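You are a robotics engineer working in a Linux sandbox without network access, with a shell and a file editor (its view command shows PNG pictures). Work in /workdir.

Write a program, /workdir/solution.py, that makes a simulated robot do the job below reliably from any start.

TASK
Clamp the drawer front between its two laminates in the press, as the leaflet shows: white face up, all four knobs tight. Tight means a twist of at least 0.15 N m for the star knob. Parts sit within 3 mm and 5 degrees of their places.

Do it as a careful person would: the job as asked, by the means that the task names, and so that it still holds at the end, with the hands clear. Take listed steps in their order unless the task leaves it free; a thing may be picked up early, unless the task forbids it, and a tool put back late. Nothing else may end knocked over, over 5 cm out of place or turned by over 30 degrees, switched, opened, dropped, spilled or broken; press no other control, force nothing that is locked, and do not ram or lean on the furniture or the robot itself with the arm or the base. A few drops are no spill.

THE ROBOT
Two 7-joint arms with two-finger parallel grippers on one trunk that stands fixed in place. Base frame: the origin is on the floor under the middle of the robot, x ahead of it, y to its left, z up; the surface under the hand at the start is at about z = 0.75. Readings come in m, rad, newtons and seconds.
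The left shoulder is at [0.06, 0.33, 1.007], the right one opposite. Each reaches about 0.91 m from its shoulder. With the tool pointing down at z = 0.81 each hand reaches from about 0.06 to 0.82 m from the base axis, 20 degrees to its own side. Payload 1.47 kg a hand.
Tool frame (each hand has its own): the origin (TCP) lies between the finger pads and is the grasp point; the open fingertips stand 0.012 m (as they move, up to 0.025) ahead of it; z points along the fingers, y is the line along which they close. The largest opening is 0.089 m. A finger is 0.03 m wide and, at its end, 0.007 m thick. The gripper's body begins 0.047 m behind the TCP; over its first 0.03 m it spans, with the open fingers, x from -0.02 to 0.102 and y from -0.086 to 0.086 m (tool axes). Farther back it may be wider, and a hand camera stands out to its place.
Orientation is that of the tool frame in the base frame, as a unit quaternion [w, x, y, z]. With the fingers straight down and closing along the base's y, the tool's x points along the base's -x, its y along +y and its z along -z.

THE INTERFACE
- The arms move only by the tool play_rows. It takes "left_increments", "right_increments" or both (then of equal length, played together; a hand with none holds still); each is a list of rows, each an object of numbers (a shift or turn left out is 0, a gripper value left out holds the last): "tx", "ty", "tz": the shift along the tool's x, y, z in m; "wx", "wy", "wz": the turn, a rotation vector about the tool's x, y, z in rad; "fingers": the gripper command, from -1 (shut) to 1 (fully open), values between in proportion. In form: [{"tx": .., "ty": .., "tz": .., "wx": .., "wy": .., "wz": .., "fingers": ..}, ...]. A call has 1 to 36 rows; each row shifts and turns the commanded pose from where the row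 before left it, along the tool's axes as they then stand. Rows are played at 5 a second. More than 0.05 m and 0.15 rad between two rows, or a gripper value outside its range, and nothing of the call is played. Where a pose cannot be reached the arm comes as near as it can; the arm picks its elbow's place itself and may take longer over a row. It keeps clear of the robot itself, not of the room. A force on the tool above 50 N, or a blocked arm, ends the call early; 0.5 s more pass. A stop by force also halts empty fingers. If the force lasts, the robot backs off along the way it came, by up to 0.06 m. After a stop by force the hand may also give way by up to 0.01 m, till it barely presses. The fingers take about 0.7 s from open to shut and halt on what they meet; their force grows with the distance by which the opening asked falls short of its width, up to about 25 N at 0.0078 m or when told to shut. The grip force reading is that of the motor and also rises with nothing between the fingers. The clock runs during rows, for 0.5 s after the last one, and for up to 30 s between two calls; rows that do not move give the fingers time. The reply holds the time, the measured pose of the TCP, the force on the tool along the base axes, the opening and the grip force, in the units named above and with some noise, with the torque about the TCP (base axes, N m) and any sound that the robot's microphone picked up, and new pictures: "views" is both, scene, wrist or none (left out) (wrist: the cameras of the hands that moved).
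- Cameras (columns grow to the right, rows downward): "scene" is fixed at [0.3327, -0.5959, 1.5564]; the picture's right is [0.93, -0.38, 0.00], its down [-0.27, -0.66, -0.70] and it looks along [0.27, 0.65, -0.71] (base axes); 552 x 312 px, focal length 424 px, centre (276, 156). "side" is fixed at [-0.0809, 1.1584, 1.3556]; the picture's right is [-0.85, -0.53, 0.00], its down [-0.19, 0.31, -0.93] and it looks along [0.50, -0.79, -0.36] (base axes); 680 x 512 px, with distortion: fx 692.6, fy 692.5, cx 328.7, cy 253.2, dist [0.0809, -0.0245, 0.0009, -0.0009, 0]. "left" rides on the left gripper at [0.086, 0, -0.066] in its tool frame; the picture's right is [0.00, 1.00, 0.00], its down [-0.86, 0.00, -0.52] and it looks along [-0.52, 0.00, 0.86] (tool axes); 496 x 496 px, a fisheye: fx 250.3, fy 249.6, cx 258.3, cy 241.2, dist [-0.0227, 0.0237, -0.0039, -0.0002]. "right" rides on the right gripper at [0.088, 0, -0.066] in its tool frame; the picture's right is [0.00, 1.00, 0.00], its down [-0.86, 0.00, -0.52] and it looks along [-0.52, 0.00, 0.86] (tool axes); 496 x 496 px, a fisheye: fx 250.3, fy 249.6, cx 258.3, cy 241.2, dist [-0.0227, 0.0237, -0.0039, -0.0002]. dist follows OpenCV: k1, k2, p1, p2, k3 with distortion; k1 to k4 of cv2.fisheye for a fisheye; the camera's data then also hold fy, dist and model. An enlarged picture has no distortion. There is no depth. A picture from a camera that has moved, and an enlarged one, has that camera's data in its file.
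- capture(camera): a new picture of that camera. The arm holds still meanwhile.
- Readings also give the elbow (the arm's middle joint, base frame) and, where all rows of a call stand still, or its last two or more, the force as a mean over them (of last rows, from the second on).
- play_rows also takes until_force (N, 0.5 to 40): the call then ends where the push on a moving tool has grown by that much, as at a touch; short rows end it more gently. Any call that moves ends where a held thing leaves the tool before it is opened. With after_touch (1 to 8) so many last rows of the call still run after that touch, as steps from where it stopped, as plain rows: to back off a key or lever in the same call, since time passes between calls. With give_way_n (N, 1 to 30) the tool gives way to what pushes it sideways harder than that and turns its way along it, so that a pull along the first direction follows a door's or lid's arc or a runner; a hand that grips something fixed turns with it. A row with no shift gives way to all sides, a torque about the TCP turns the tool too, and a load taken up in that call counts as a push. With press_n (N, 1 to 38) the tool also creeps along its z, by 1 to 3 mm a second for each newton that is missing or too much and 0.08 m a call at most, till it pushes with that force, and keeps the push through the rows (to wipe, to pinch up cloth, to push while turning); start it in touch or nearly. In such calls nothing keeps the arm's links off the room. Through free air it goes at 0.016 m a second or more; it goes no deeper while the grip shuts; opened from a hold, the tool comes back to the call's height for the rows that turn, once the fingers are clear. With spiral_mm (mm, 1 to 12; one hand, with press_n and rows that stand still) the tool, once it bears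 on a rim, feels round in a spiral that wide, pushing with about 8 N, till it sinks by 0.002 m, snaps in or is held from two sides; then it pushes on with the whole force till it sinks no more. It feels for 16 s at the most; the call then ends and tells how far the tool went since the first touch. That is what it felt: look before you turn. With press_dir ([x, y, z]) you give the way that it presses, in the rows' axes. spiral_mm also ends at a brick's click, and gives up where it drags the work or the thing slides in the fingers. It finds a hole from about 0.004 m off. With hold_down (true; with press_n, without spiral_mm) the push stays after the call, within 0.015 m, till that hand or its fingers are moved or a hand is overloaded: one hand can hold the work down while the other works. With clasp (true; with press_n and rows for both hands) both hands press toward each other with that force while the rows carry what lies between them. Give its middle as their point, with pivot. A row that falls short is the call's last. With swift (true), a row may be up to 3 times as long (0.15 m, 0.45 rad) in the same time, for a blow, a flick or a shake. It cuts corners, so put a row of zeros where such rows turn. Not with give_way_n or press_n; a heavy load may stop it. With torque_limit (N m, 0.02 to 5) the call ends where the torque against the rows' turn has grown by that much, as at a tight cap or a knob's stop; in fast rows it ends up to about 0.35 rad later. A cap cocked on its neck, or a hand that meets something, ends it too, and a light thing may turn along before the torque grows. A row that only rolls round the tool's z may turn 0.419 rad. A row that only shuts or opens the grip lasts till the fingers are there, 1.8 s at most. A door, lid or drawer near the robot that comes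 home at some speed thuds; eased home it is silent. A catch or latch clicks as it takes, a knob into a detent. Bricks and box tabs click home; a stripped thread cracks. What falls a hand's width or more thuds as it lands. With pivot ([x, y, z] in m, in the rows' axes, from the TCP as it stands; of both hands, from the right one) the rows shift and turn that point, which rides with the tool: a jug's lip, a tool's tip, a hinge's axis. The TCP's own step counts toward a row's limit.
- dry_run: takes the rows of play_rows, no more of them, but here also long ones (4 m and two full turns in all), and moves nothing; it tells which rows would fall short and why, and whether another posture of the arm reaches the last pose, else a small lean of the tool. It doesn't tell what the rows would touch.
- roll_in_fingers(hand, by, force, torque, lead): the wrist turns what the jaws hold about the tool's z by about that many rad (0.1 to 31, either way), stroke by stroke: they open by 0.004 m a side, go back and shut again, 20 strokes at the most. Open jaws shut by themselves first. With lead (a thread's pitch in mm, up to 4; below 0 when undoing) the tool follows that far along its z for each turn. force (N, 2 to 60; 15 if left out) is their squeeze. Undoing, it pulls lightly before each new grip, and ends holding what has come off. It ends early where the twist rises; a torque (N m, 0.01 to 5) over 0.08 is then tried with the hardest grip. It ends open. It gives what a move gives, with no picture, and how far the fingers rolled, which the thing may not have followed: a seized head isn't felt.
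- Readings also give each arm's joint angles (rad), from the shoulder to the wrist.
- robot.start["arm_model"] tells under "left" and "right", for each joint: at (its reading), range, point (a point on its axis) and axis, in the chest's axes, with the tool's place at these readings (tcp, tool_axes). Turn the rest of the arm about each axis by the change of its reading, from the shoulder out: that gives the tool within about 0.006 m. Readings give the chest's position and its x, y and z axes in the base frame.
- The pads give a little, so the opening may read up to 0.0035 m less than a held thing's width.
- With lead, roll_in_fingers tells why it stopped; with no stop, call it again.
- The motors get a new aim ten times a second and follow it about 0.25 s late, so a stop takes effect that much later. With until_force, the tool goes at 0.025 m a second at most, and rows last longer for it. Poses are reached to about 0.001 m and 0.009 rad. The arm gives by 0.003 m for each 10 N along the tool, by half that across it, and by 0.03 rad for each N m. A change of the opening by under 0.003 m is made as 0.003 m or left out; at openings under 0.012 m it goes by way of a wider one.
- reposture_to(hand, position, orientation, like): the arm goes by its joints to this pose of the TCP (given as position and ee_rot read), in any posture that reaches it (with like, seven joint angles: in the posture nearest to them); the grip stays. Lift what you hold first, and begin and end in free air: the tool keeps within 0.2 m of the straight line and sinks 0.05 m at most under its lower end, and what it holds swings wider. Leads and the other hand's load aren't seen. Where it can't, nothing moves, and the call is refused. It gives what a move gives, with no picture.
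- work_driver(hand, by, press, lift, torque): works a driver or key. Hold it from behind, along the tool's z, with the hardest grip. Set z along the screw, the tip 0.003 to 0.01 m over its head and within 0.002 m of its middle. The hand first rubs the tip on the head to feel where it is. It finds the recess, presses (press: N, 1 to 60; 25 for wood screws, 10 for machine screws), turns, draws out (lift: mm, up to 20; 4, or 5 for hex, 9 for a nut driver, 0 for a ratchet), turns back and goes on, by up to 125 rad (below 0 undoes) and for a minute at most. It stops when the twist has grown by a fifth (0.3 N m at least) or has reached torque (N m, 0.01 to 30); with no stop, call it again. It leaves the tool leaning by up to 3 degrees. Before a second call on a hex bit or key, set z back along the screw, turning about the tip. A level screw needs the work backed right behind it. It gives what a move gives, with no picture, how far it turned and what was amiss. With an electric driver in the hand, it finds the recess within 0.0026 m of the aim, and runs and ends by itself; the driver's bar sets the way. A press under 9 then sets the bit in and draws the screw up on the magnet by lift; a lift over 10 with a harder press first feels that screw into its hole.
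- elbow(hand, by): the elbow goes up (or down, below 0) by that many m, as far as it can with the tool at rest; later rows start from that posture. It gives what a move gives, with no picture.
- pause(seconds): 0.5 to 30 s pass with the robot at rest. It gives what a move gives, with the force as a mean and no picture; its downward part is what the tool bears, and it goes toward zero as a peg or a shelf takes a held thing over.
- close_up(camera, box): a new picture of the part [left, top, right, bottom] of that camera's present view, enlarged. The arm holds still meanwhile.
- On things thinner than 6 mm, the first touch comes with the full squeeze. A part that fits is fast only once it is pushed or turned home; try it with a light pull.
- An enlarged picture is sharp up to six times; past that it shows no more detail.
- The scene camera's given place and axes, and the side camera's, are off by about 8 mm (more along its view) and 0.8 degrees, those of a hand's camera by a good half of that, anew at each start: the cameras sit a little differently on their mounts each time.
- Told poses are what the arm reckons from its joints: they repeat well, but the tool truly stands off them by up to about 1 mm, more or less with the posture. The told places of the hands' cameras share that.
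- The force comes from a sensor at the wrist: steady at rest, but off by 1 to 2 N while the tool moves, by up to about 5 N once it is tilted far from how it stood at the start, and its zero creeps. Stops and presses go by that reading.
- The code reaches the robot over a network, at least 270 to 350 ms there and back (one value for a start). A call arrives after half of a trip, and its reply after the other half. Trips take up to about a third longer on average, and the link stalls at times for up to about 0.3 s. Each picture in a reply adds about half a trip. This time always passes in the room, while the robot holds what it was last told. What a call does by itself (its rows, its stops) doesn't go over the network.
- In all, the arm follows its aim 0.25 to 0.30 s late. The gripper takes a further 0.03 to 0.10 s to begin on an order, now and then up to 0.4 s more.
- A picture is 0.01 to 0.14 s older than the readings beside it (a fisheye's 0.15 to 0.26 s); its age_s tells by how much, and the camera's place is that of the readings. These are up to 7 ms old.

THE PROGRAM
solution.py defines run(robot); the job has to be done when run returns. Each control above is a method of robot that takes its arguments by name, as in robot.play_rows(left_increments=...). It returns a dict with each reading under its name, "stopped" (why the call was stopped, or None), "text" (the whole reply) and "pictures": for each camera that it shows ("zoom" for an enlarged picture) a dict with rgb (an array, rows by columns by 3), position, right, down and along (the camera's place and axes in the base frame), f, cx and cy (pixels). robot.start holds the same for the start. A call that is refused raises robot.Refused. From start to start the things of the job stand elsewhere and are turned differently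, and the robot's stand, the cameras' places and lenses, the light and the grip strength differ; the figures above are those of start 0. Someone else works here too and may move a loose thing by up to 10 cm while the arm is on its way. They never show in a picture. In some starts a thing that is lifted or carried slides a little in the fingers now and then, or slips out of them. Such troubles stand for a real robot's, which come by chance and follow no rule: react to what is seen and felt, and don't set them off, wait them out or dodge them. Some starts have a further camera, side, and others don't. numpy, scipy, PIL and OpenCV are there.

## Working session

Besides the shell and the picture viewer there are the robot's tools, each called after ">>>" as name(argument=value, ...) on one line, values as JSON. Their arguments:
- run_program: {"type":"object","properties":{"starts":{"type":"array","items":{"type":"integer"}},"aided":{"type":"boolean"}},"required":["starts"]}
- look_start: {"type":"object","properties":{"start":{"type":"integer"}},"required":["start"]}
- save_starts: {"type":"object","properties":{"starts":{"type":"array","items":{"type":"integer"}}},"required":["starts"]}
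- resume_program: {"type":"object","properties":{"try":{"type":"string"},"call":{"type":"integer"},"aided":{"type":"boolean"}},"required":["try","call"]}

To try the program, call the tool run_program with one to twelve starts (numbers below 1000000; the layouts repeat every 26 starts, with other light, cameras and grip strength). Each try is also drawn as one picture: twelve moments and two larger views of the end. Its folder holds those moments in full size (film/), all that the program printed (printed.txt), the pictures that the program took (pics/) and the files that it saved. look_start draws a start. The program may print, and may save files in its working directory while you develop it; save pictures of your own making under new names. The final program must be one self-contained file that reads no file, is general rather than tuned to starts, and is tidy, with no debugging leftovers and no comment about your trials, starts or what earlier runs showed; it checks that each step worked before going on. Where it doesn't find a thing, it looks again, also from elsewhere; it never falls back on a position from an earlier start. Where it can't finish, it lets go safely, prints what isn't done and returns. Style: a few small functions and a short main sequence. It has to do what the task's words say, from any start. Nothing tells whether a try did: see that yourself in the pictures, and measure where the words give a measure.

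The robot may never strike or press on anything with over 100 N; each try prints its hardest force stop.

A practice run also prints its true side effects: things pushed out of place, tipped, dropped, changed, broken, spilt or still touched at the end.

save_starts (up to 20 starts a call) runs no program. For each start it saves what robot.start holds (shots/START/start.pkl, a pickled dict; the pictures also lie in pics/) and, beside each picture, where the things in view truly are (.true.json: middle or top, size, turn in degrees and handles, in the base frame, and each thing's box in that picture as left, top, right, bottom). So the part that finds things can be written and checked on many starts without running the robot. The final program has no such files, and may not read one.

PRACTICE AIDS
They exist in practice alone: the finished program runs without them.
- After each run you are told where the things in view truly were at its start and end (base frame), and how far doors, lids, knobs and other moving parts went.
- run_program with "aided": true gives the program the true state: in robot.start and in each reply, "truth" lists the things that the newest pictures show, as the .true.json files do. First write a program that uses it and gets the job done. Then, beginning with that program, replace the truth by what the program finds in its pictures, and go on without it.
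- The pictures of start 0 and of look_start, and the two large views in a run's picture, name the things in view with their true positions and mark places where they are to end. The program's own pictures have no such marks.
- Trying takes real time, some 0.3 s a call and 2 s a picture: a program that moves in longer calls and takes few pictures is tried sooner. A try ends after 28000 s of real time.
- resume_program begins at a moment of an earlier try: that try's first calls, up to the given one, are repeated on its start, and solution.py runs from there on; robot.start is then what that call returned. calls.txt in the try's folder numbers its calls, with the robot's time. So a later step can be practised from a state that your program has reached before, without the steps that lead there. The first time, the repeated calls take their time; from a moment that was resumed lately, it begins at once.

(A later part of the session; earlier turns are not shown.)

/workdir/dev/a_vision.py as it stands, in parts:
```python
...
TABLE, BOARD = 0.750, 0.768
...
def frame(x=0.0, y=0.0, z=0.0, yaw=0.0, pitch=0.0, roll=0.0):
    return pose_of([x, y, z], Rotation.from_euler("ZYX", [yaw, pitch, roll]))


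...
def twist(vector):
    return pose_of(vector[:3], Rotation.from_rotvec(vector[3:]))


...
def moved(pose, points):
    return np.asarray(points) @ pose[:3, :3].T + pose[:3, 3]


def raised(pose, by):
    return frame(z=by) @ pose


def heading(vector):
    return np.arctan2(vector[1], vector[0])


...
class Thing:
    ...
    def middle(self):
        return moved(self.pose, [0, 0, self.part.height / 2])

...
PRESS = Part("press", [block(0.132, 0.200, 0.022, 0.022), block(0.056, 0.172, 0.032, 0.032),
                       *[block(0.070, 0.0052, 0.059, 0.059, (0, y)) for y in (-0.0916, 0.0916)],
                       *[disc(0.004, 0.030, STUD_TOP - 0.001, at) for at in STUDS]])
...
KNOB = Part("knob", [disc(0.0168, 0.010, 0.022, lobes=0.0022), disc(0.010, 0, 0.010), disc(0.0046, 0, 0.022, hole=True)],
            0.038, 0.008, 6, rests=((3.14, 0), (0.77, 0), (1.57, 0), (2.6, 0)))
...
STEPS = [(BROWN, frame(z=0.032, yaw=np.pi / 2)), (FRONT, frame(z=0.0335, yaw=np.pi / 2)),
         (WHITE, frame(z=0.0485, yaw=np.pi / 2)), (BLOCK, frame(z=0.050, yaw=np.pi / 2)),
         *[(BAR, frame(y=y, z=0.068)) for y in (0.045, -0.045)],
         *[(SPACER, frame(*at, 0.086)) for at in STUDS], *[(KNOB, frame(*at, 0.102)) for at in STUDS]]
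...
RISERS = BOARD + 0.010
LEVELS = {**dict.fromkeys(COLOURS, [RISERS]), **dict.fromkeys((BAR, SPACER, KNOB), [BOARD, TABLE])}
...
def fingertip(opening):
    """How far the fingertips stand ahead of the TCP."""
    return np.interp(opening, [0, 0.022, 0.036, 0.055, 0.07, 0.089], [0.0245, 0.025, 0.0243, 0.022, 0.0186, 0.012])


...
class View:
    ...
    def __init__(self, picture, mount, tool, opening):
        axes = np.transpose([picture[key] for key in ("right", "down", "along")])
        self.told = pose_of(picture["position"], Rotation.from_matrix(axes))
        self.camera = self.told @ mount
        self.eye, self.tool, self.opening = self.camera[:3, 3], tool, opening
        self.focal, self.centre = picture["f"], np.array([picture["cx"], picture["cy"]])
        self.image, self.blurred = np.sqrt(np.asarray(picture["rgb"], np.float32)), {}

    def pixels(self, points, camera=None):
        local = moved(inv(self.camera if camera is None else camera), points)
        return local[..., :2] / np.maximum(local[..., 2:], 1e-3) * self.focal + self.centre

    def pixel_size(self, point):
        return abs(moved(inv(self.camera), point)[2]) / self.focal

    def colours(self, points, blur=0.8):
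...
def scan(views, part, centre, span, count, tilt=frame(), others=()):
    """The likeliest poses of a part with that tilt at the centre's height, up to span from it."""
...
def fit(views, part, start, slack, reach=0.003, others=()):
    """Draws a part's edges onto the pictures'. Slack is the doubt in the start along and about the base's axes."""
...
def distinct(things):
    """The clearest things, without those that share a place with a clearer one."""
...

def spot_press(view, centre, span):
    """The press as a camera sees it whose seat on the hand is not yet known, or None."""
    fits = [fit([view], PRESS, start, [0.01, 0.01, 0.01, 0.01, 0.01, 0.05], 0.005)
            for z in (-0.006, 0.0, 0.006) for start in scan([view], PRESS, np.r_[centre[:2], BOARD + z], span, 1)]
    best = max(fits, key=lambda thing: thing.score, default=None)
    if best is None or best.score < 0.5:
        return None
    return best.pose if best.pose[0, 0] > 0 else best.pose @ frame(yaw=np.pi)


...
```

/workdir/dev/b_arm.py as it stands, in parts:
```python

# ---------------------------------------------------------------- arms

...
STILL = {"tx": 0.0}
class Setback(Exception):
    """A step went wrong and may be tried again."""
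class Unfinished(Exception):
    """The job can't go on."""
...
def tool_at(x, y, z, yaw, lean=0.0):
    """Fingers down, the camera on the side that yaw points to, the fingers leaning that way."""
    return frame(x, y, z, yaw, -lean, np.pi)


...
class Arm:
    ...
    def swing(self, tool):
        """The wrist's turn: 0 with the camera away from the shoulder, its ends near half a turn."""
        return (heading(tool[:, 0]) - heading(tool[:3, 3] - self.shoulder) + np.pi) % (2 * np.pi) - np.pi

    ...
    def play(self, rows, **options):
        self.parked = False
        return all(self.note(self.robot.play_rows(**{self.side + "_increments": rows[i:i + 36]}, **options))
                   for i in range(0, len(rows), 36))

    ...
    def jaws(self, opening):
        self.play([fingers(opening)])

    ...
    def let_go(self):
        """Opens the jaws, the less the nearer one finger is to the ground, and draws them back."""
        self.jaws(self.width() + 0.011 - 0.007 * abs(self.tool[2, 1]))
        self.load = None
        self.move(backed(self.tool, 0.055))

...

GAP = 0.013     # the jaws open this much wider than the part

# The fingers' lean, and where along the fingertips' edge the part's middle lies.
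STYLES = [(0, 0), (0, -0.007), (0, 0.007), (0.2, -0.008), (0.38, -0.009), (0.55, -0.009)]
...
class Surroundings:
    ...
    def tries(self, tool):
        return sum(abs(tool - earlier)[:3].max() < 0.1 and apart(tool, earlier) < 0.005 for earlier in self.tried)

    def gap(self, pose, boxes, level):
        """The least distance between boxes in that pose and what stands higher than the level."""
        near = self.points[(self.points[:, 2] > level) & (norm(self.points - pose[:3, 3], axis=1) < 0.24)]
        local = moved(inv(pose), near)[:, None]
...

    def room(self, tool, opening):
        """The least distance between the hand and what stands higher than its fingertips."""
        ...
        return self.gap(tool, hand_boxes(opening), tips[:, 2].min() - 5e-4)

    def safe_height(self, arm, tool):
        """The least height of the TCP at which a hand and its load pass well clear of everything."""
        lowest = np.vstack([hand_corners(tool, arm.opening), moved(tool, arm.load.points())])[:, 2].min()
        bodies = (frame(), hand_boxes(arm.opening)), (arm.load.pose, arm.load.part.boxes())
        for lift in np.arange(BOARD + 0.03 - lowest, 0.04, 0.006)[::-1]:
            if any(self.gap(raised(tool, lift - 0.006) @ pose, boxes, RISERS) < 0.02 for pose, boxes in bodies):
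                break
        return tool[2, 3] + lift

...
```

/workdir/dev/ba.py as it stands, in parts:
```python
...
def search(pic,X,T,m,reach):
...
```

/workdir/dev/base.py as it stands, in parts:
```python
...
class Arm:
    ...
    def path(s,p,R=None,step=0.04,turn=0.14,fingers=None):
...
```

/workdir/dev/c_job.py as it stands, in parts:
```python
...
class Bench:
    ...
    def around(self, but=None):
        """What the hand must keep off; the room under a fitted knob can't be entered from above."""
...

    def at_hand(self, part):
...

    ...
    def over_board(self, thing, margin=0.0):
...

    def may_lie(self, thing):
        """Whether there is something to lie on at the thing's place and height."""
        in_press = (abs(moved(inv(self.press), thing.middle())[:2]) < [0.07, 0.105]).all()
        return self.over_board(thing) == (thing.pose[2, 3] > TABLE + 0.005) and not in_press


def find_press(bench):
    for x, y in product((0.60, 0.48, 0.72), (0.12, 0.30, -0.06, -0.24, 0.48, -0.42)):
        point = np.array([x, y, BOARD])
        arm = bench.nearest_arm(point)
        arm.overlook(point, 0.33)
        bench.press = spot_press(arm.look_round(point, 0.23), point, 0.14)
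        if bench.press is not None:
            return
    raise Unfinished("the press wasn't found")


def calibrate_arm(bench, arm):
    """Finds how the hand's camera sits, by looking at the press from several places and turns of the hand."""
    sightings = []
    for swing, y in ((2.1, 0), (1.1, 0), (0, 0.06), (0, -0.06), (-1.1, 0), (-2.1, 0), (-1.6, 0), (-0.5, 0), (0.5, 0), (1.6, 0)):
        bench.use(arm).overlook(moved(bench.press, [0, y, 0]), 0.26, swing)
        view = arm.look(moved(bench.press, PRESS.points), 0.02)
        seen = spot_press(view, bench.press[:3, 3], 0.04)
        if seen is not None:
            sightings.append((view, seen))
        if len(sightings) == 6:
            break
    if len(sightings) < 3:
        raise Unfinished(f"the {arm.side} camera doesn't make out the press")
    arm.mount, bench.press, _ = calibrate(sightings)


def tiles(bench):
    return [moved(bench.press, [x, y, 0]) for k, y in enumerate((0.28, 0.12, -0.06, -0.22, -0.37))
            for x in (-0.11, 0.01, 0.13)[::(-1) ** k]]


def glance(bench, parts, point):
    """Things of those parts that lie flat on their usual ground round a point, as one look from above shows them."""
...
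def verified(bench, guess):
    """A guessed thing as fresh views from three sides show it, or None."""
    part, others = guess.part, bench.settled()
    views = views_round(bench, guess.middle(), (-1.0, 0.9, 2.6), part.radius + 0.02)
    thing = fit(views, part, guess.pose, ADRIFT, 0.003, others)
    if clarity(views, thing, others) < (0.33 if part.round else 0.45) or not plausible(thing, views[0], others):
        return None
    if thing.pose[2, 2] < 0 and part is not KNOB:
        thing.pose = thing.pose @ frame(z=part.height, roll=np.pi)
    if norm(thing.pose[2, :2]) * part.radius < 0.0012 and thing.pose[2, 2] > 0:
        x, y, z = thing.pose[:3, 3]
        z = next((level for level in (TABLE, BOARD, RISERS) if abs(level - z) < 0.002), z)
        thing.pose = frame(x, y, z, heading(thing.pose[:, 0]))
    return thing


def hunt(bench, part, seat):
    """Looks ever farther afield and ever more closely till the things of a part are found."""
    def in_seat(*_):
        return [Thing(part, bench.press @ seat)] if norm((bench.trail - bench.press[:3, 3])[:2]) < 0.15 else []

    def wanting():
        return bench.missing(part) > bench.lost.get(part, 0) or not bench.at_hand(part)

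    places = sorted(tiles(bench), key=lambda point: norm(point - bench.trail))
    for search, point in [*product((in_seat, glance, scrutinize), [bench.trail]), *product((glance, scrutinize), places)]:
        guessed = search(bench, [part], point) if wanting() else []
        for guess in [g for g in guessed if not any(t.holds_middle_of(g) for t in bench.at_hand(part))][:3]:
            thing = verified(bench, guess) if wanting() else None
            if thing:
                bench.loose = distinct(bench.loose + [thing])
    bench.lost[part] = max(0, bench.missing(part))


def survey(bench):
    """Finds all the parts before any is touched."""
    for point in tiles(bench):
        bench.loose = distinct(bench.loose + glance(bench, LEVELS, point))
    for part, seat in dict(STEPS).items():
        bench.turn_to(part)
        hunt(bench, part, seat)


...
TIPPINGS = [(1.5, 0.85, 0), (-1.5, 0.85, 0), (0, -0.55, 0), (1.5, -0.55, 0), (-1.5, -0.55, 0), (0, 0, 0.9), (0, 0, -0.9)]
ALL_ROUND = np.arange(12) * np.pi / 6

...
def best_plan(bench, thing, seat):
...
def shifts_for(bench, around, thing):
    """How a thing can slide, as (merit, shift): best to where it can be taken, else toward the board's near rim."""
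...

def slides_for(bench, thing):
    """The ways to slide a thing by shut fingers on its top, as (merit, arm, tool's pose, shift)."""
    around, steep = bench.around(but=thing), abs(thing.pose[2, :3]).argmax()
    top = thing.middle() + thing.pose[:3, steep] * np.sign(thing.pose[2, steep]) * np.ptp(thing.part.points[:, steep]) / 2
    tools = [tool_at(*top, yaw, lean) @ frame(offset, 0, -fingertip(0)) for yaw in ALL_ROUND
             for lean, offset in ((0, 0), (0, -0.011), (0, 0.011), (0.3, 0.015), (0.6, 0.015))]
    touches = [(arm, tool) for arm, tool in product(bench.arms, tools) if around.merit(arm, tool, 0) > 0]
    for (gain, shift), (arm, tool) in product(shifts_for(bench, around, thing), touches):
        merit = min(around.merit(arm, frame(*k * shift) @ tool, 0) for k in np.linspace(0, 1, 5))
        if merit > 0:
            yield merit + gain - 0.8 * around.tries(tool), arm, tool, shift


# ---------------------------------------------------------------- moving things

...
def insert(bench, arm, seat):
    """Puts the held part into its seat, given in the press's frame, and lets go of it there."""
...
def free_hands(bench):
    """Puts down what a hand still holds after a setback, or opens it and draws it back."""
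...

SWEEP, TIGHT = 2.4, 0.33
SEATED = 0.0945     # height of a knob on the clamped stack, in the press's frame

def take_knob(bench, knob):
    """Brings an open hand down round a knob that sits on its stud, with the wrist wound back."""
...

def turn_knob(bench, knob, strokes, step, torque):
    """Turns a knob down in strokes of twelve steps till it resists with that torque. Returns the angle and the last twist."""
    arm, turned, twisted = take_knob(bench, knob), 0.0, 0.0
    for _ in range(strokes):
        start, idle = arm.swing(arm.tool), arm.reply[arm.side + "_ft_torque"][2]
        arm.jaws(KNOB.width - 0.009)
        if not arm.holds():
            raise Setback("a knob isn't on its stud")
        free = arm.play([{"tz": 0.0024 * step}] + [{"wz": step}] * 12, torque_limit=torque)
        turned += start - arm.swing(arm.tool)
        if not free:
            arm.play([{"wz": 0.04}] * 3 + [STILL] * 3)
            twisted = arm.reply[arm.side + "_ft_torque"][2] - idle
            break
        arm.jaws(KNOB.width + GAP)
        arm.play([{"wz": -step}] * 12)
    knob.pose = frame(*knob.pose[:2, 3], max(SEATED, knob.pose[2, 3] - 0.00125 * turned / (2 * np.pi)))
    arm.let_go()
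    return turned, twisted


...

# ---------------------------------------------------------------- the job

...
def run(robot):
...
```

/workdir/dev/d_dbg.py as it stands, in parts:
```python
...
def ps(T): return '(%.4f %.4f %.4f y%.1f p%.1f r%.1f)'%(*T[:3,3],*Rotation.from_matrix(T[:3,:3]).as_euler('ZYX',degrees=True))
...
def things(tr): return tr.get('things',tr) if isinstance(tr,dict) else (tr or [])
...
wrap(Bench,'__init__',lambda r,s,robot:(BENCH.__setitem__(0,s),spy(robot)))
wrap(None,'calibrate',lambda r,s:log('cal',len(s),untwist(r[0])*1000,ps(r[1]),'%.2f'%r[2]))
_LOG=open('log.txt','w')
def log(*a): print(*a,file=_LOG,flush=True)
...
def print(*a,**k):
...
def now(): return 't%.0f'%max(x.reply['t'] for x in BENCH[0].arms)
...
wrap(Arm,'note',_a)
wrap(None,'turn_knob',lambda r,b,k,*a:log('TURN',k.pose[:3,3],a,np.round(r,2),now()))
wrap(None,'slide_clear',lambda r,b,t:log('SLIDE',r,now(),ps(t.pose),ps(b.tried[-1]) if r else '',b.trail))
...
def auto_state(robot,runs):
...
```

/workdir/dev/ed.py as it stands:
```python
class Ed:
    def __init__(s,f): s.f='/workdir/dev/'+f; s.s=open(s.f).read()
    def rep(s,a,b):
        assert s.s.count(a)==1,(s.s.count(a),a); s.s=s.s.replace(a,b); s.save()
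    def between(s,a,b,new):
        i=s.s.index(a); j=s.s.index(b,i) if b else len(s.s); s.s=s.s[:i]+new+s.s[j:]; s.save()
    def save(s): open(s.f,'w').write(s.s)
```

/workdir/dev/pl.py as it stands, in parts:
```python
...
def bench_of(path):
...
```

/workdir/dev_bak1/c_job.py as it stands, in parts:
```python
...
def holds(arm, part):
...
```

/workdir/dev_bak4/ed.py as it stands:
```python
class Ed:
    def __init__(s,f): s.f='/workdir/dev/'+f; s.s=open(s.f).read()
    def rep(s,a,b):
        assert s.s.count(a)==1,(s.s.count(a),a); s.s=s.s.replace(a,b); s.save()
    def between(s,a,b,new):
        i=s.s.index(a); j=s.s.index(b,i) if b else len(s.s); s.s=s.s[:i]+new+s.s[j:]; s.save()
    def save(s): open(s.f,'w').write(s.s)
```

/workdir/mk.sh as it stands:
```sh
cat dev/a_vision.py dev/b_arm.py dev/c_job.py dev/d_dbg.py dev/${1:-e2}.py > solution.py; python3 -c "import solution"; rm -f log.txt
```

```bash
cd /workdir && cat > dev/k3.py <<'EOF'
import glob,re,collections
C=collections.Counter(); seen=set()
for f in sorted(glob.glob('runs/*/log.txt')):
    L=open(f).read().split('\n'); last=''; run=f.split('/')[1]; inj=False
    for i,l in enumerate(L):
        if l.startswith('PLAN'): last=l
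        if l.startswith('INJECT'): inj=True
        if l.startswith('FITTED'): inj=False
        if inj: continue
        k='slip' if l.startswith('   !!') and 'held thing left' in l else 'moved' if l.startswith('PRINT') and re.search("isn't where|met something|didn't get|another grasp",l) else None
        if k and last:
            name=re.search(r'(brown|drawer|white|red|bar|spacer|knob)',last).group(1); key=(run.split('_')[1],k,name)
            if key in seen: continue
            seen.add(key); C[k,name]+=1
            nxt=next((x for x in L[i:] if x.startswith(('PLAN','NO PLAN'))),'')
            g=lambda s:(re.search(r'\([^)]*\)',s) or [''])[0]
            print(run,k,name,g(last)[:24],'|',(re.search(r'row \d+',l) or [''])[0],g(l)[:24] if k=='slip' else l[19:50],'->',g(nxt))
print(sorted(C.items()))
EOF
python3 dev/k3.py
```

```text
014_start8 slip brown (0.6041 0.2769 0.7780 y0 | row 15 (0.5975 0.1431 0.9437 y- -> 
017_start54 slip white (0.6034 0.4471 0.7780 y0 | row 18 (0.5952 0.1163 0.9149 y- -> 
017_start66 slip white (0.6042 0.3472 0.7780 y0 | row 4 (0.5942 0.0152 0.8573 y- -> 
017_start69 slip spacer (0.4160 -0.0380 0.7500 y | row 5 (0.4262 -0.0288 0.9301 y -> 
020_start0 slip drawer (0.6062 0.3612 0.7780 y0 | row 7 (0.6031 0.3131 0.9451 y- -> (0.6061 -0.1706 0.7680 y0.1 p0.0 r0.0)
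020_start18 slip bar (0.7525 -0.1241 0.7680 y | row 6 (0.7187 -0.0614 0.9453 y -> (0.6029 -0.1058 0.7680 y0.2 p0.0 r0.0)
020_start5 slip red (0.6032 -0.0439 0.7780 y | row 19 (0.5945 0.1142 0.9203 y- -> (0.7685 -0.2013 0.7680 y135.7 p0.0 r0.0)
020_start7 slip white (0.6055 0.4460 0.7780 y0 | row 15 (0.5962 0.1480 0.9459 y- -> (0.6044 -0.1717 0.7680 y-0.0 p0.0 r0.0)
022_start9 slip brown (0.6047 0.2749 0.7780 y- | row 15 (0.5976 0.1540 0.9447 y- -> 
027_start84 moved spacer (0.5393 -0.2697 0.7500 y |   the spacer isn't where it was  -> (0.5400 -0.2705 0.7500 y0.2 p0.0 r0.0)
027_start86 moved spacer (0.4188 -0.0144 0.7500 y |   the fingers didn't get the spa -> (0.3556 -0.0449 0.7500 y0.6 p0.0 r0.0)
027_start88 moved spacer (0.5660 -0.1653 0.7500 y |   the spacer isn't where it was  -> (0.7331 -0.0569 0.7680 y-0.1 p0.0 r0.0)
027_start90 slip knob (0.7256 0.1789 0.7680 y3 | row 5 (0.7252 0.1800 0.9440 y- -> (0.7160 0.1867 0.7742 y144.5 p42.5 r-6.5)
027_start93 moved spacer (0.5787 -0.2294 0.7680 y |   the fingers didn't get the spa -> (0.6558 -0.1706 0.7680 y-0.5 p0.0 r0.0)
027_start96 moved spacer (0.5904 -0.1481 0.7680 y |   the spacer isn't where it was  -> (0.5591 -0.1075 0.7680 y-1.4 p0.0 r0.0)
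027_start99 moved bar (0.7376 -0.0950 0.7680 y |   the bar needs another grasp. -> (0.7381 -0.0957 0.7680 y96.2 p0.0 r0.0)
027_start99 moved spacer (0.6685 -0.2150 0.7500 y |   the spacer isn't where it was  -> (0.4575 -0.1969 0.7500 y0.1 p0.0 r0.0)
027_start99 slip spacer (0.5983 -0.1456 0.7680 y | row 10 (0.6238 0.0335 0.9462 y- -> (0.6103 -0.0423 0.7680 y-1.0 p0.0 r0.0)
029_start10 moved bar (0.6041 -0.0718 0.7680 y |   the bar isn't where it was see -> (0.5565 -0.1242 0.7680 y0.3 p0.0 r0.0)
029_start11 moved spacer (0.7786 -0.0879 0.7680 y |   the spacer isn't where it was  -> (0.8130 -0.0339 0.7680 y-0.1 p0.0 r0.0)
029_start13 moved knob (0.4242 0.1354 0.7732 y- |   the knob isn't where it was se -> (0.4000 0.0712 0.7733 y-150.8 p-0.2 r-179.1)
029_start2 moved bar (0.6045 -0.1732 0.7680 y |   the bar isn't where it was see -> (0.6044 -0.1725 0.7713 y0.4 p0.0 r0.0)
029_start4 slip white (0.6053 0.3963 0.7780 y0 | row 6 (0.6052 0.3887 0.9454 y- -> (0.6048 0.4039 0.7780 y0.7 p0.0 r0.0)
029_start4 slip spacer (0.5979 -0.2644 0.7793 y | row 1 (0.4194 0.1449 0.9162 y- -> 
029_start5 moved bar (0.7687 -0.2013 0.7680 y |   the fingers didn't get the bar -> (0.6035 -0.1161 0.7680 y0.2 p0.0 r0.0)
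029_start9 slip knob (0.4273 -0.0057 0.7735 y | row 5 (0.4280 -0.0055 0.9445 y -> (0.4146 -0.0168 0.7500 y20.0 p0.0 r0.0)
032_start11 slip brown (0.6063 0.3754 0.7780 y- | row 12 (0.5982 0.2521 0.9215 y- -> (0.5911 0.2614 0.8191 y-56.1 p12.5 r1.9)
032_start11 slip spacer (0.6469 -0.0683 0.7680 y | row 9 (0.6463 0.1074 0.9226 y- -> (0.4206 0.3247 0.7500 y-135.0 p0.0 r0.0)
032_start14 moved red (0.6068 -0.1445 0.7780 y |   the red block isn't where it w -> (0.6057 -0.1455 0.7751 y-0.3 p0.0 r0.0)
032_start14 moved bar (0.6420 -0.3152 0.7680 y |   the bar isn't where it was see -> (0.6207 -0.2183 0.7656 y97.3 p0.0 r0.0)
032_start2 moved knob (0.7388 0.1094 0.7919 y- |   the fingers met something on t -> (0.7388 0.1094 0.7922 y-154.0 p-0.8 r-179.1)
032_start3 moved knob (0.7245 0.1510 0.7680 y3 |   the knob needs another grasp. -> (0.7253 0.1500 0.7680 y29.5 p0.0 r0.0)
032_start4 slip brown (0.6053 0.2255 0.7780 y- | row 15 (0.5959 0.0636 0.9158 y- -> (0.5924 0.0743 0.8162 y95.3 p-9.4 r2.3)
032_start5 slip spacer (0.5793 -0.1806 0.7680 y | row 5 (0.5979 -0.1167 0.8269 y -> (0.5817 -0.1781 0.7680 y0.2 p0.0 r0.0)
032_start5 moved knob (0.7355 0.0748 0.7916 y- |   the fingers met something on t -> (0.7357 0.0750 0.7917 y-130.6 p-1.0 r-179.7)
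032_start6 moved bar (0.6051 -0.1710 0.7680 y |   the bar isn't where it was see -> (0.6820 -0.1646 0.7680 y-0.4 p0.0 r0.0)
032_start9 slip red (0.6046 -0.0450 0.7780 y | row 4 (0.6033 -0.0205 0.9092 y -> (0.6055 -0.0458 0.7780 y0.4 p0.0 r0.0)
033_start102 moved bar (0.6051 -0.0173 0.7680 y |   the fingers met something on t -> (0.5686 0.0252 0.7680 y178.0 p0.0 r0.0)
033_start103 moved brown (0.6039 0.2744 0.7780 y0 |   the brown laminate isn't where -> (0.6049 0.2754 0.7807 y0.1 p0.0 r0.0)
033_start103 moved drawer (0.6039 0.3610 0.7780 y0 |   the drawer front isn't where i -> (0.6050 0.3614 0.7802 y0.1 p0.0 r0.0)
033_start103 moved white (0.6037 0.4473 0.7780 y0 |   the white laminate isn't where -> (0.6049 0.4471 0.7808 y0.0 p0.0 r0.0)
033_start110 slip spacer (0.7879 -0.2256 0.7680 y | row 4 (0.7488 -0.1577 0.8329 y -> (0.5396 -0.2696 0.7500 y0.3 p0.0 r0.0)
033_start110 moved spacer (0.5396 -0.2696 0.7500 y |   the spacer isn't where it was  -> (0.5399 -0.2707 0.7500 y0.5 p0.0 r0.0)
033_start112 moved knob (0.7241 0.1513 0.7680 y2 |   the knob needs another grasp. -> (0.7249 0.1498 0.7680 y29.8 p0.0 r0.0)
033_start120 slip spacer (0.5600 -0.2843 0.7500 y | row 5 (0.5580 -0.2259 0.8238 y -> (0.5741 -0.1755 0.7680 y-0.3 p0.0 r0.0)
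033_start121 moved spacer (0.4214 -0.1151 0.7500 y |   the fingers didn't get the spa -> (0.4316 -0.1654 0.7500 y0.2 p0.0 r0.0)
033_start123 slip drawer (0.6054 0.3598 0.7780 y0 | row 4 (0.6025 0.3021 0.8515 y- -> (0.6060 0.3586 0.7780 y-0.8 p0.0 r0.0)
033_start123 moved bar (0.6050 -0.1168 0.7680 y |   the fingers didn't get the bar -> (0.5417 -0.1786 0.7680 y175.3 p0.0 r0.0)
033_start123 slip spacer (0.7752 -0.2368 0.7680 y | row 7 (0.6890 -0.1178 0.8266 y -> (0.7283 -0.1241 0.7680 y0.2 p0.0 r0.0)
033_start124 slip spacer (0.4849 -0.2503 0.7680 y | row 6 (0.5104 -0.1117 0.8245 y -> (0.6546 -0.2141 0.7680 y-0.5 p0.0 r0.0)
[(('moved', 'bar'), 8), (('moved', 'brown'), 1), (('moved', 'drawer'), 1), (('moved', 'knob'), 5), (('moved', 'red'), 1), (('moved', 'spacer'), 9), (('moved', 'white'), 1), (('slip', 'bar'), 1), (('slip', 'brown'), 4), (('slip', 'drawer'), 2), (('slip', 'knob'), 2), (('slip', 'red'), 2), (('slip', 'spacer'), 9), (('slip', 'white'), 4)]
```

```bash
cd /workdir && cat > /tmp/e.py <<'EOF'
import sys; sys.path.insert(0,'dev')
from ed import Ed
e=Ed('a_vision.py')
e.rep('''        self.camera = self.told @ mount
        self.eye, self.tool, self.opening = self.camera[:3, 3], tool, opening
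''','''        self.tool, self.opening = tool, opening
''')
e.rep('''np.float32)), {}

''','''np.float32)), {}
        self.correct(mount)

    def correct(self, mount):
        """Takes the camera to sit that far off its told place."""
        self.camera = self.told @ mount
        self.eye = self.camera[:3, 3]

''')
e.between('def spot_press(',None,'''def fit_press(view, starts, reach):
    fits = [fit([view], PRESS, start, [0.01, 0.01, 0.01, 0.01, 0.01, 0.05], reach) for start in starts]
    return max(fits, key=lambda thing: thing.score, default=None)


def spot_press(view, centre, span):
    """The press as a camera sees it whose seat on the hand is not yet known, or None."""
    levels = BOARD + np.linspace(-0.018, 0.018, 7)
    best = fit_press(view, [start for z in levels for start in scan([view], PRESS, np.r_[centre[:2], z], span, 1)], 0.005)
    if best is None or best.score < 0.5:
        return None
    return best.pose if best.pose[0, 0] > 0 else best.pose @ frame(yaw=np.pi)


def reconcile(sightings):
    """The camera's seat and the press's pose that best explain (view, press as seen) at several turns of the hand."""
    points = PRESS.points[::7]

    def misses(x):
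        press = moved(frame(x[6], x[7], BOARD, x[8]), points)
        rows = [(view.pixels(press, view.told @ twist(x[:6])) - view.pixels(moved(seen, points))).ravel()
                for view, seen in sightings]
        return np.concatenate(rows + [x[:6] / 0.005])

    first = sightings[0][1]
    x = least_squares(misses, np.r_[np.zeros(6), first[:2, 3], heading(first[:, 0])], x_scale=1e-3, loss="soft_l1").x
    return twist(x[:6]), frame(x[6], x[7], BOARD, x[8])


def calibrate(sightings):
    """The camera's true seat and the press's pose; each better seat makes for better sightings."""
    mount, press = reconcile(sightings)
    for _ in range(3):
        for view, _ in sightings:
            view.correct(mount)
        starts = [raised(press, z) for z in (-0.003, 0, 0.003)]
        mount, press = reconcile([(view, fit_press(view, starts, 0.002).pose) for view, _ in sightings])
    return mount, press
''')
e=Ed('b_arm.py')
e.rep('''        for lift in np.arange(BOARD + 0.03 - lowest, 0.04, 0.006)[::-1]:
            if any(self.gap(raised(tool, lift - 0.006) @ pose, boxes, RISERS) < 0.02 for pose, boxes in bodies):''',
'''        for lift in np.arange(BOARD + BERTH - lowest, 0.04, 0.004)[::-1]:
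            if any(self.gap(raised(tool, lift - 0.004) @ pose, boxes, BOARD + 0.001) < BERTH for pose, boxes in bodies):''')
e.rep('''GAP = 0.013     # the jaws open this much wider than the part
''','''GAP = 0.013     # the jaws open this much wider than the part
BERTH = 0.017   # a carried part keeps this far off everything
''')
e=Ed('c_job.py')
e.rep('arm.mount, bench.press, _ = calibrate','arm.mount, bench.press = calibrate')
e.rep('abs(level - z) < 0.002','abs(level - z) < 0.004')
e.between('    def may_lie(','def find_press','''    def near_rim(self, thing, margin):
        return self.over_board(thing, -margin) and not self.over_board(thing, margin)

    def may_lie(self, thing):
        """Whether there is something to lie on at the thing's place and height."""
        in_press = (abs(moved(inv(self.press), thing.middle())[:2]) < [0.07, 0.105]).all()
        on_ground = self.over_board(thing) == (thing.pose[2, 3] > TABLE + 0.005) or self.near_rim(thing, 0.004)
        return on_ground and not in_press


''')
e.rep('''def tiles(bench):
    return [moved(bench.press, [x, y, 0]) for k, y in enumerate((0.28, 0.12, -0.06, -0.22, -0.37))
            for x in (-0.11, 0.01, 0.13)[::(-1) ** k]]''','''def tiles(bench, rows=(-0.11, 0.01, 0.13)):
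    return [moved(bench.press, [x, y, 0]) for k, y in enumerate((0.28, 0.12, -0.06, -0.22, -0.37)) for x in rows[::(-1) ** k]]''')
e.rep('''sorted(tiles(bench), key=''','''sorted(tiles(bench) + tiles(bench, [-0.28]), key=''')
e.rep('''    """Finds all the parts before any is touched."""
    for point in tiles(bench):
        bench.loose = distinct(bench.loose + glance(bench, LEVELS, point))
''','''    """Finds all the parts before any is touched. By the board's rim, one view doesn't tell what a thing lies on."""
    for point in tiles(bench):
        bench.loose = distinct(bench.loose + glance(bench, LEVELS, point))
    bench.loose = distinct(filter(None, [verified(bench, t) if bench.near_rim(t, 0.016) else t for t in bench.loose]))
''')
e.between('    tools = [tool_at(*top, yaw, lean)','# ------','''    styles = [(0, x, y) for x, y in product((0, -0.011, 0.011, -0.018, 0.018), (0, -0.009, 0.009))] + [(0.3, 0.015, 0), (0.6, 0.015, 0)]
    touches = []
    for arm, yaw, (lean, x, y) in product(bench.arms, ALL_ROUND, styles):
        tool = tool_at(*top, yaw, lean) @ frame(x, y, -fingertip(0))
        merit, cost = around.merit(arm, tool, 0), 25 * abs(x) + 60 * abs(y) + 0.8 * around.tries(tool)
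        touches += [(merit - cost, cost, arm, tool)] * (merit > 0)
    touches = sorted(touches, key=lambda touch: -touch[0])[:30]
    for (gain, shift), (_, cost, arm, tool) in product(shifts_for(bench, around, thing), touches):
        merit = min(around.merit(arm, frame(*k * shift) @ tool, 0) for k in np.linspace(0, 1, 5))
        if merit > 0:
            yield merit + gain - cost, arm, tool, shift


''')
e=Ed('d_dbg.py')
e.rep(""",ps(r[1]),'%.2f'%r[2]))""",""",ps(r[1])))""")
EOF
python3 /tmp/e.py; cat dev/q1.py; grep -n 'TURN' runs/033_start123/log.txt | sed -n 14,15p; awk '$2>1430 && $2<1455' runs/033_start123/calls.txt | cut -c1-200
```

```text
from pl import *
import time
for r in ('029_start2','029_start5','029_start7','029_start14','029_start17','025_start8'):
    b=bench_of(r+'/end'); part,seat=STEPS[len(b.fitted)]; t=b.at_hand(part)[0]; t0=time.time()
    p=best_plan(b,t,seat); t1=time.time()
    o=sorted(slides_for(b,t),key=lambda o:-o[0])
    print(r,part.name,ps(inv(b.press)@t.pose),'plan',bool(p),len(o),'%.0fs %.0fs'%(t1-t0,time.time()-t1))
    for m,a,tool,sh in o[:2]: print('    %.2f'%m,a.side,ps(inv(b.press)@tool),sh,'room %.4f'%b.around(but=t).room(tool,0),'swing %.2f'%a.swing(tool))
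265:TURN [ 0.048  -0.045   0.0945] (3, 0.08, 0.33) [0.2  0.65] t1436
268:TURN [-0.048  -0.045   0.0945] (3, 0.08, 0.33) [0.04 0.16] t1452
647 1431.0 s play_rows
648 1433.1 s play_rows
649 1434.3 s play_rows
650 1436.0 s play_rows
651 1438.0 s play_rows
652 1439.6 s play_rows
653 1441.9 s play_rows
654 1443.7 s play_rows
655 1445.0 s play_rows
656 1447.9 s play_rows
657 1449.9 s play_rows
658 1451.5 s play_rows
659 1453.6 s play_rows
660 1454.6 s play_rows
```

```bash
cd /workdir && cat > dev/e11.py <<'EOF'
def run(robot):
    bench=auto_state(robot,['033_start123:650'])
    for i in (-3,-2,-3,-2,-1,-4):
        knob=bench.fitted[i]; knob.pose=frame(*knob.pose[:2,3],SEATED)
        arm=take_knob(bench,knob); tq=lambda:arm.reply[arm.side+'_ft_torque'][2]
        def yaw():
            P=(bench.press@knob.pose)[:3,3]
            return [x['yaw'] for x in things(robot.capture(camera=arm.side).get('truth')) if 'star' in x['name'] and norm(x['centre'][:2]-P[:2])<0.01]
        start,idle=arm.swing(arm.tool),tq(); y0=yaw()
        arm.jaws(KNOB.width-0.009); row=['%.2f/%.4f'%(tq()-idle,arm.opening)]
        free=arm.play([{"tz": 0.0002}] + [{"wz": 0.08}] * 12, torque_limit=TIGHT); row.append('| %s %.2f:%.2f |'%(free,start-arm.swing(arm.tool),tq()-idle))
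        for k in range(9):
            arm.play([{"wz":0.04}]*3+[STILL]*3); row.append('%.2f:%.2f/%.4f'%(start-arm.swing(arm.tool),tq()-idle,arm.opening))
        print(i,y0,yaw(),*row,arm.reply[arm.side+'_force'],arm.reply[arm.side+'_grasp_force']); arm.let_go()
EOF
sh mk.sh e11; cat > dev/q1.py <<'EOF'
from pl import *
import time
for r in sys.argv[1:]:
  b=bench_of(r+'/end'); part,seat=STEPS[len(b.fitted)]
  for t in b.at_hand(part):
    t0=time.time()
    p=best_plan(b,t,seat); t1=time.time()
    if p: continue
    o=sorted(slides_for(b,t),key=lambda o:-o[0])
    print(r,part.name,ps(inv(b.press)@t.pose),'plan',bool(p),len(o),'%.0fs %.0fs'%(t1-t0,time.time()-t1))
    for m,a,tool,sh in o[:2]: print('    %.2f'%m,a.side,ps(inv(b.press)@tool),sh,'room %.4f'%b.around(but=t).room(tool,0),'swing %.2f'%a.swing(tool))
EOF
OMP_NUM_THREADS=1 python3 dev/q1.py 032_start1 032_start6 029_start2 029_start5 029_start7 029_start14 029_start17 025_start8
```

```text
Traceback (most recent call last):
  File "/workdir/dev/q1.py", line 9, in <module>
    o=sorted(slides_for(b,t),key=lambda o:-o[0])
  File "all", line 1075, in slides_for
TypeError: can't multiply sequence by non-int of type 'numpy.bool'
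```

>>> resume_program(try="033_start123", call=650, aided=true)

```text
start 123: the program ran to its end; ended at 1649 s after 119 calls; force stops 0; side effects: none; picture: runs/034_start123/film.png
truly, at the start (base frame, m): brown backing laminate middle [0.605, 0.275, 0.779], turned 0.0 degrees; plywood drawer front middle [0.605, 0.361, 0.785], turned 0.0 degrees; white face laminate middle [0.605, 0.447, 0.779], turned 0.0 degrees; red pressing block middle [0.605, -0.045, 0.787], turned 0.0 degrees; clamping bar middle [0.605, -0.117, 0.777], turned 0.0 degrees; clamping bar middle [0.631, -0.175, 0.777], turned -3.0 degrees; steel spacer middle [0.446, -0.184, 0.755], turned 12.0 degrees; steel spacer middle [0.775, -0.237, 0.773], turned 107.0 degrees; steel spacer middle [0.728, -0.124, 0.773], turned -136.0 degrees; steel spacer middle [0.784, -0.148, 0.773], turned -140.0 degrees; star knob middle [0.725, 0.22, 0.779], turned -90.0 degrees; star knob middle [0.725, 0.15, 0.779], turned -90.0 degrees; star knob middle [0.725, 0.08, 0.779], turned -90.0 degrees; star knob middle [0.725, 0.01, 0.779], turned -90.0 degrees; laminate press middle [0.595, 0.115, 0.823], turned -90.0 degrees; laminate chip middle [0.39, -0.165, 0.751], turned -30.0 degrees
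truly, at the end (base frame, m): brown backing laminate middle [0.595, 0.114, 0.8], turned -90.0 degrees; plywood drawer front middle [0.596, 0.115, 0.808], turned -90.0 degrees; white face laminate middle [0.596, 0.115, 0.816], turned -90.0 degrees; red pressing block middle [0.596, 0.115, 0.826], turned -90.0 degrees; clamping bar middle [0.595, 0.07, 0.844], turned 0.0 degrees; clamping bar middle [0.594, 0.16, 0.844], turned 0.0 degrees; steel spacer middle [0.642, 0.069, 0.858], turned 83.0 degrees; steel spacer middle [0.643, 0.16, 0.858], turned 157.0 degrees; steel spacer middle [0.548, 0.07, 0.858], turned -138.0 degrees; steel spacer middle [0.547, 0.16, 0.858], turned -114.0 degrees; star knob middle [0.643, 0.069, 0.874], turned -64.0 degrees; star knob middle [0.643, 0.159, 0.874], turned -11.0 degrees; star knob middle [0.547, 0.07, 0.874], turned 151.0 degrees; star knob middle [0.547, 0.16, 0.874], turned -142.0 degrees; laminate press middle [0.595, 0.115, 0.823], turned -90.0 degrees; press kit board middle [0.72, 0.115, 0.764], turned -90.0 degrees
truly, parts that move: grinder pad turns from 0 (shut) to 360 (open) degrees: 0 at the start, 0 to 0 on the way, 0 at the end
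-3 [173.0] [151.0] 0.10/0.0380 | False 0.31:-0.24 | 0.40:0.22/0.0368 0.53:0.42/0.0368 0.64:0.56/0.0373 0.76:0.34/0.0380 0.88:0.29/0.0380 1.01:0.05/0.0373 1.12:0.56/0.0368 1.24:0.48/0.0375 1.36:0.29/0.0380 [-0.8, 2.6, 0.7] 27.4
-2 [74.0] [13.0] 0.03/0.0368 | False 0.07:-0.09 | 0.18:0.38/0.0368 0.30:0.35/0.0368 0.41:0.40/0.0368 0.53:0.20/0.0368 0.66:0.37/0.0368 0.77:0.28/0.0368 0.89:0.40/0.0368 1.01:0.41/0.0368 1.13:0.34/0.0368 [3.4, -1.0, 0.7] 27.5
-3 [151.0] [151.0] -0.01/0.0373 | False 0.05:-0.35 | 0.14:0.59/0.0373 0.27:0.40/0.0380 0.40:0.20/0.0375 0.52:0.13/0.0373 0.62:0.62/0.0368 0.75:0.44/0.0375 0.87:0.26/0.0380 1.00:0.16/0.0375 1.11:0.50/0.0368 [-2.6, -0.6, 0.7] 26.7
-2 [12.0] [-12.0] -0.09/0.0373 | False 0.06:-0.22 | 0.16:0.44/0.0368 0.28:0.25/0.0368 0.40:0.45/0.0368 0.51:0.62/0.0368 0.64:0.42/0.0375 0.76:0.28/0.0380 0.88:0.17/0.0375 1.00:0.47/0.0368 1.11:0.43/0.0375 [4.3, -1.0, 1.0] 28.4
-1 [-64.0] [-64.0] -0.01/0.0380 | False 0.03:-0.08 | 0.14:0.13/0.0373 0.24:0.59/0.0368 0.36:0.49/0.0375 0.49:0.38/0.0380 0.61:0.23/0.0375 0.73:0.33/0.0368 0.84:0.55/0.0373 0.96:0.41/0.0380 1.09:0.30/0.0375 [2.9, 1.3, 1.0] 27.2
-4 [-142.0] [-142.0] -0.03/0.0373 | False 0.10:-0.10 | 0.20:0.55/0.0375 0.32:0.39/0.0380 0.45:0.28/0.0375 0.57:0.14/0.0373 0.68:0.62/0.0373 0.80:0.45/0.0375 0.93:0.29/0.0380 1.06:0.13/0.0373 1.16:0.63/0.0368 [-2.7, 0.1, 0.3] 26.0
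```

```bash
cd /workdir && cat > /tmp/e.py <<'EOF'
import sys; sys.path.insert(0,'dev')
from ed import Ed
e=Ed('c_job.py')
e.between('def slides_for(','# ---------------------------------------------------------------- moving','''def touches_for(bench, around, thing):
    """The best ways to set shut fingers on a thing's top, as (merit, drawback, arm, tool's pose)."""
    steep, touches = abs(thing.pose[2, :3]).argmax(), []
    top = thing.middle() + thing.pose[:3, steep] * np.sign(thing.pose[2, steep]) * np.ptp(thing.part.points[:, steep]) / 2
    for arm, yaw, (lean, x, y) in product(bench.arms, ALL_ROUND, TOUCHES):
        tool = tool_at(*top, yaw, lean) @ frame(x, y, -fingertip(0))
        merit, drawback = around.merit(arm, tool, 0), 25 * abs(x) + 60 * abs(y) + 0.8 * around.tries(tool)
        if merit > 0:
            touches.append((merit - drawback, drawback, arm, tool))
    return sorted(touches, key=lambda touch: -touch[0])[:30]


def slides_for(bench, thing):
    """The ways to slide a thing by a touch on its top, as (merit, arm, tool's pose, shift)."""
    around = bench.around(but=thing)
    for (gain, shift), (_, drawback, arm, tool) in product(shifts_for(bench, around, thing), touches_for(bench, around, thing)):
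        merit = min(around.merit(arm, frame(*k * shift) @ tool, 0) for k in np.linspace(0, 1, 5))
        if merit > 0:
            yield merit + gain - drawback, arm, tool, shift


''')
e.rep('''ALL_ROUND = np''','''# Lean of shut fingers that slide a thing, and how far off the middle of its top they bear.
TOUCHES = [*product([0], (0, -0.011, 0.011, -0.018, 0.018), (0, -0.009, 0.009)), (0.3, 0.015, 0), (0.6, 0.015, 0)]
ALL_ROUND = np''')
e.between('def turn_knob(','# ---------------------------------------------------------------- the job','''def prove_twist(arm, torque, idle):
    """Whether a held knob resists with that torque during a short further turn, in which the pads may ride over its lobes."""
    for _ in range(5):
        arm.play([{"wz": 0.04}] * 3 + [STILL] * 3)
        if arm.reply[arm.side + "_ft_torque"][2] - idle > torque:
            return True
    return False


def turn_knob(bench, knob, strokes, step, torque):
    """Turns a knob down in strokes of twelve steps till it resists with that torque. Tells whether it did so at once."""
    arm, turned, resists = take_knob(bench, knob), 0.0, False
    for _ in range(strokes):
        start, idle = arm.swing(arm.tool), arm.reply[arm.side + "_ft_torque"][2]
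        arm.jaws(KNOB.width - 0.009)
        if not arm.holds():
            raise Setback("a knob isn't on its stud")
        free = arm.play([{"tz": 0.0024 * step}] + [{"wz": step}] * 12, torque_limit=torque)
        turned += start - arm.swing(arm.tool)
        if not free:
            resists = prove_twist(arm, 0.85 * torque, idle)
            break
        arm.jaws(KNOB.width + GAP)
        arm.play([{"wz": -step}] * 12)
    knob.pose = frame(*knob.pose[:2, 3], max(SEATED, knob.pose[2, 3] - PITCH * turned / (2 * np.pi)))
    arm.let_go()
    return resists and turned < 0.6


def tighten(bench):
    """Runs the knobs down evenly, so that the bars stay level, and tightens them crosswise till none gives."""
    free_hands(bench)
    knobs, firm = [bench.fitted[i] for i in (-4, -1, -3, -2)], 0
    for strokes, knob in product((7, 3), knobs):
        turn_knob(bench, knob, strokes, 2 * SWEEP / 12, SNUG)
    for knob in knobs * 6:
        firm = firm + 1 if turn_knob(bench, knob, 3, 0.08, TIGHT) else 0
        if firm == len(knobs):
            return
    raise Unfinished("the knobs don't all hold their twist")


''')
e.rep('''SWEEP, TIGHT = 2.4, 0.33
SEATED = 0.0945     # height''','''SNUG, TIGHT = 0.15, 0.33    # N m
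SWEEP = 2.4         # the wrist turns this far either way
PITCH = 0.00125     # of the studs' thread
SEATED = 0.0945     # height''')
e=Ed('d_dbg.py')
e.rep("log('TURN',k.pose[:3,3],a,np.round(r,2),now()))","log('TURN',k.pose[:3,3],a,r,now()))\nwrap(None,'prove_twist',lambda r,a,t,i:log('   twist %.2f at %.2f'%(a.reply[a.side+'_ft_torque'][2]-i,SWEEP-a.swing(a.tool))))")
EOF
python3 /tmp/e.py; OMP_NUM_THREADS=1 python3 dev/q1.py 032_start1 032_start6 029_start2 029_start5 029_start7 029_start14 029_start17 025_start8
```

```text
032_start1 spacer (-0.0573 -0.0607 0.0227 y0.5 p0.0 r0.0) plan False 271 3s 19s
    5.82 left (-0.0573 -0.0787 0.0572 y-90.0 p0.0 r180.0) [-0.0215 -0.0127  0.    ] room 0.0077 swing -0.95
    5.71 right (-0.0573 -0.0787 0.0572 y-90.0 p0.0 r180.0) [-0.0215 -0.0127  0.    ] room 0.0077 swing -2.15
032_start6 spacer (-0.0393 -0.0337 0.0268 y-2.2 p11.0 r-17.3) plan False 12 0s 2s
    3.90 left (-0.0464 -0.0128 0.0607 y-90.0 p0.0 r180.0) [-0.0473  0.0281  0.0011] room 0.0042 swing -1.13
    3.77 right (-0.0464 -0.0128 0.0607 y-90.0 p0.0 r180.0) [-0.0473  0.0281  0.0011] room 0.0042 swing -2.30
029_start2 bar (0.0043 -0.1311 0.0124 y1.5 p-0.1 r-89.9) plan False 138 1s 8s
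    5.62 left (0.0041 -0.1221 0.0479 y-89.9 p0.0 r180.0) [-0.09   -0.0023 -0.0001] room 0.0130 swing -1.01
    5.55 left (0.0041 -0.1221 0.0479 y-89.9 p0.0 r180.0) [ 0.022  -0.0119  0.    ] room 0.0130 swing -1.01
029_start5 bar (0.2441 -0.3128 0.0000 y133.3 p0.0 r0.0) plan False 64 0s 3s
    4.63 right (0.2426 -0.3128 0.0467 y-0.0 p-34.4 r180.0) [-0.0182 -0.0172  0.    ] room 0.0498 swing -0.17
    4.63 right (0.2428 -0.3135 0.0467 y30.0 p-34.4 r180.0) [-0.0182 -0.0172  0.    ] room 0.0595 swing 0.36
029_start7 white laminate (0.0067 0.1503 0.0170 y144.3 p1.2 r31.6) plan False 147 0s 4s
    0.68 left (0.0072 0.1509 0.0428 y0.2 p0.0 r180.0) [-0.1012  0.0733 -0.0027] room 0.0224 swing 0.12
    0.67 left (0.0072 0.1509 0.0428 y-29.8 p0.0 r180.0) [-0.1012  0.0733 -0.0027] room 0.0238 swing -0.40
029_start14 spacer (0.1618 -0.0468 0.0000 y0.6 p0.0 r0.0) plan False 0 1s 9s
029_start17 spacer (-0.0768 0.0169 0.0000 y0.1 p0.0 r0.0) plan False 163 4s 23s
    5.71 left (-0.0948 0.0168 0.0345 y0.3 p0.0 r180.0) [-0.0217 -0.0124  0.    ] room 0.0063 swing 0.59
    5.71 right (-0.0948 0.0168 0.0345 y0.3 p0.0 r180.0) [-0.0217 -0.0124  0.    ] room 0.0063 swing -0.69
025_start8 brown laminate (-0.0041 0.1306 0.0100 y0.2 p0.0 r0.0) plan False 446 0s 9s
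    6.25 left (-0.0041 0.1306 0.0360 y-90.0 p0.0 r-180.0) [-0.0001  0.025   0.    ] room 0.0156 swing -1.42
    6.22 left (-0.0041 0.1306 0.0360 y90.0 p0.0 r180.0) [-0.0001  0.025   0.    ] room 0.0156 swing 1.73
```

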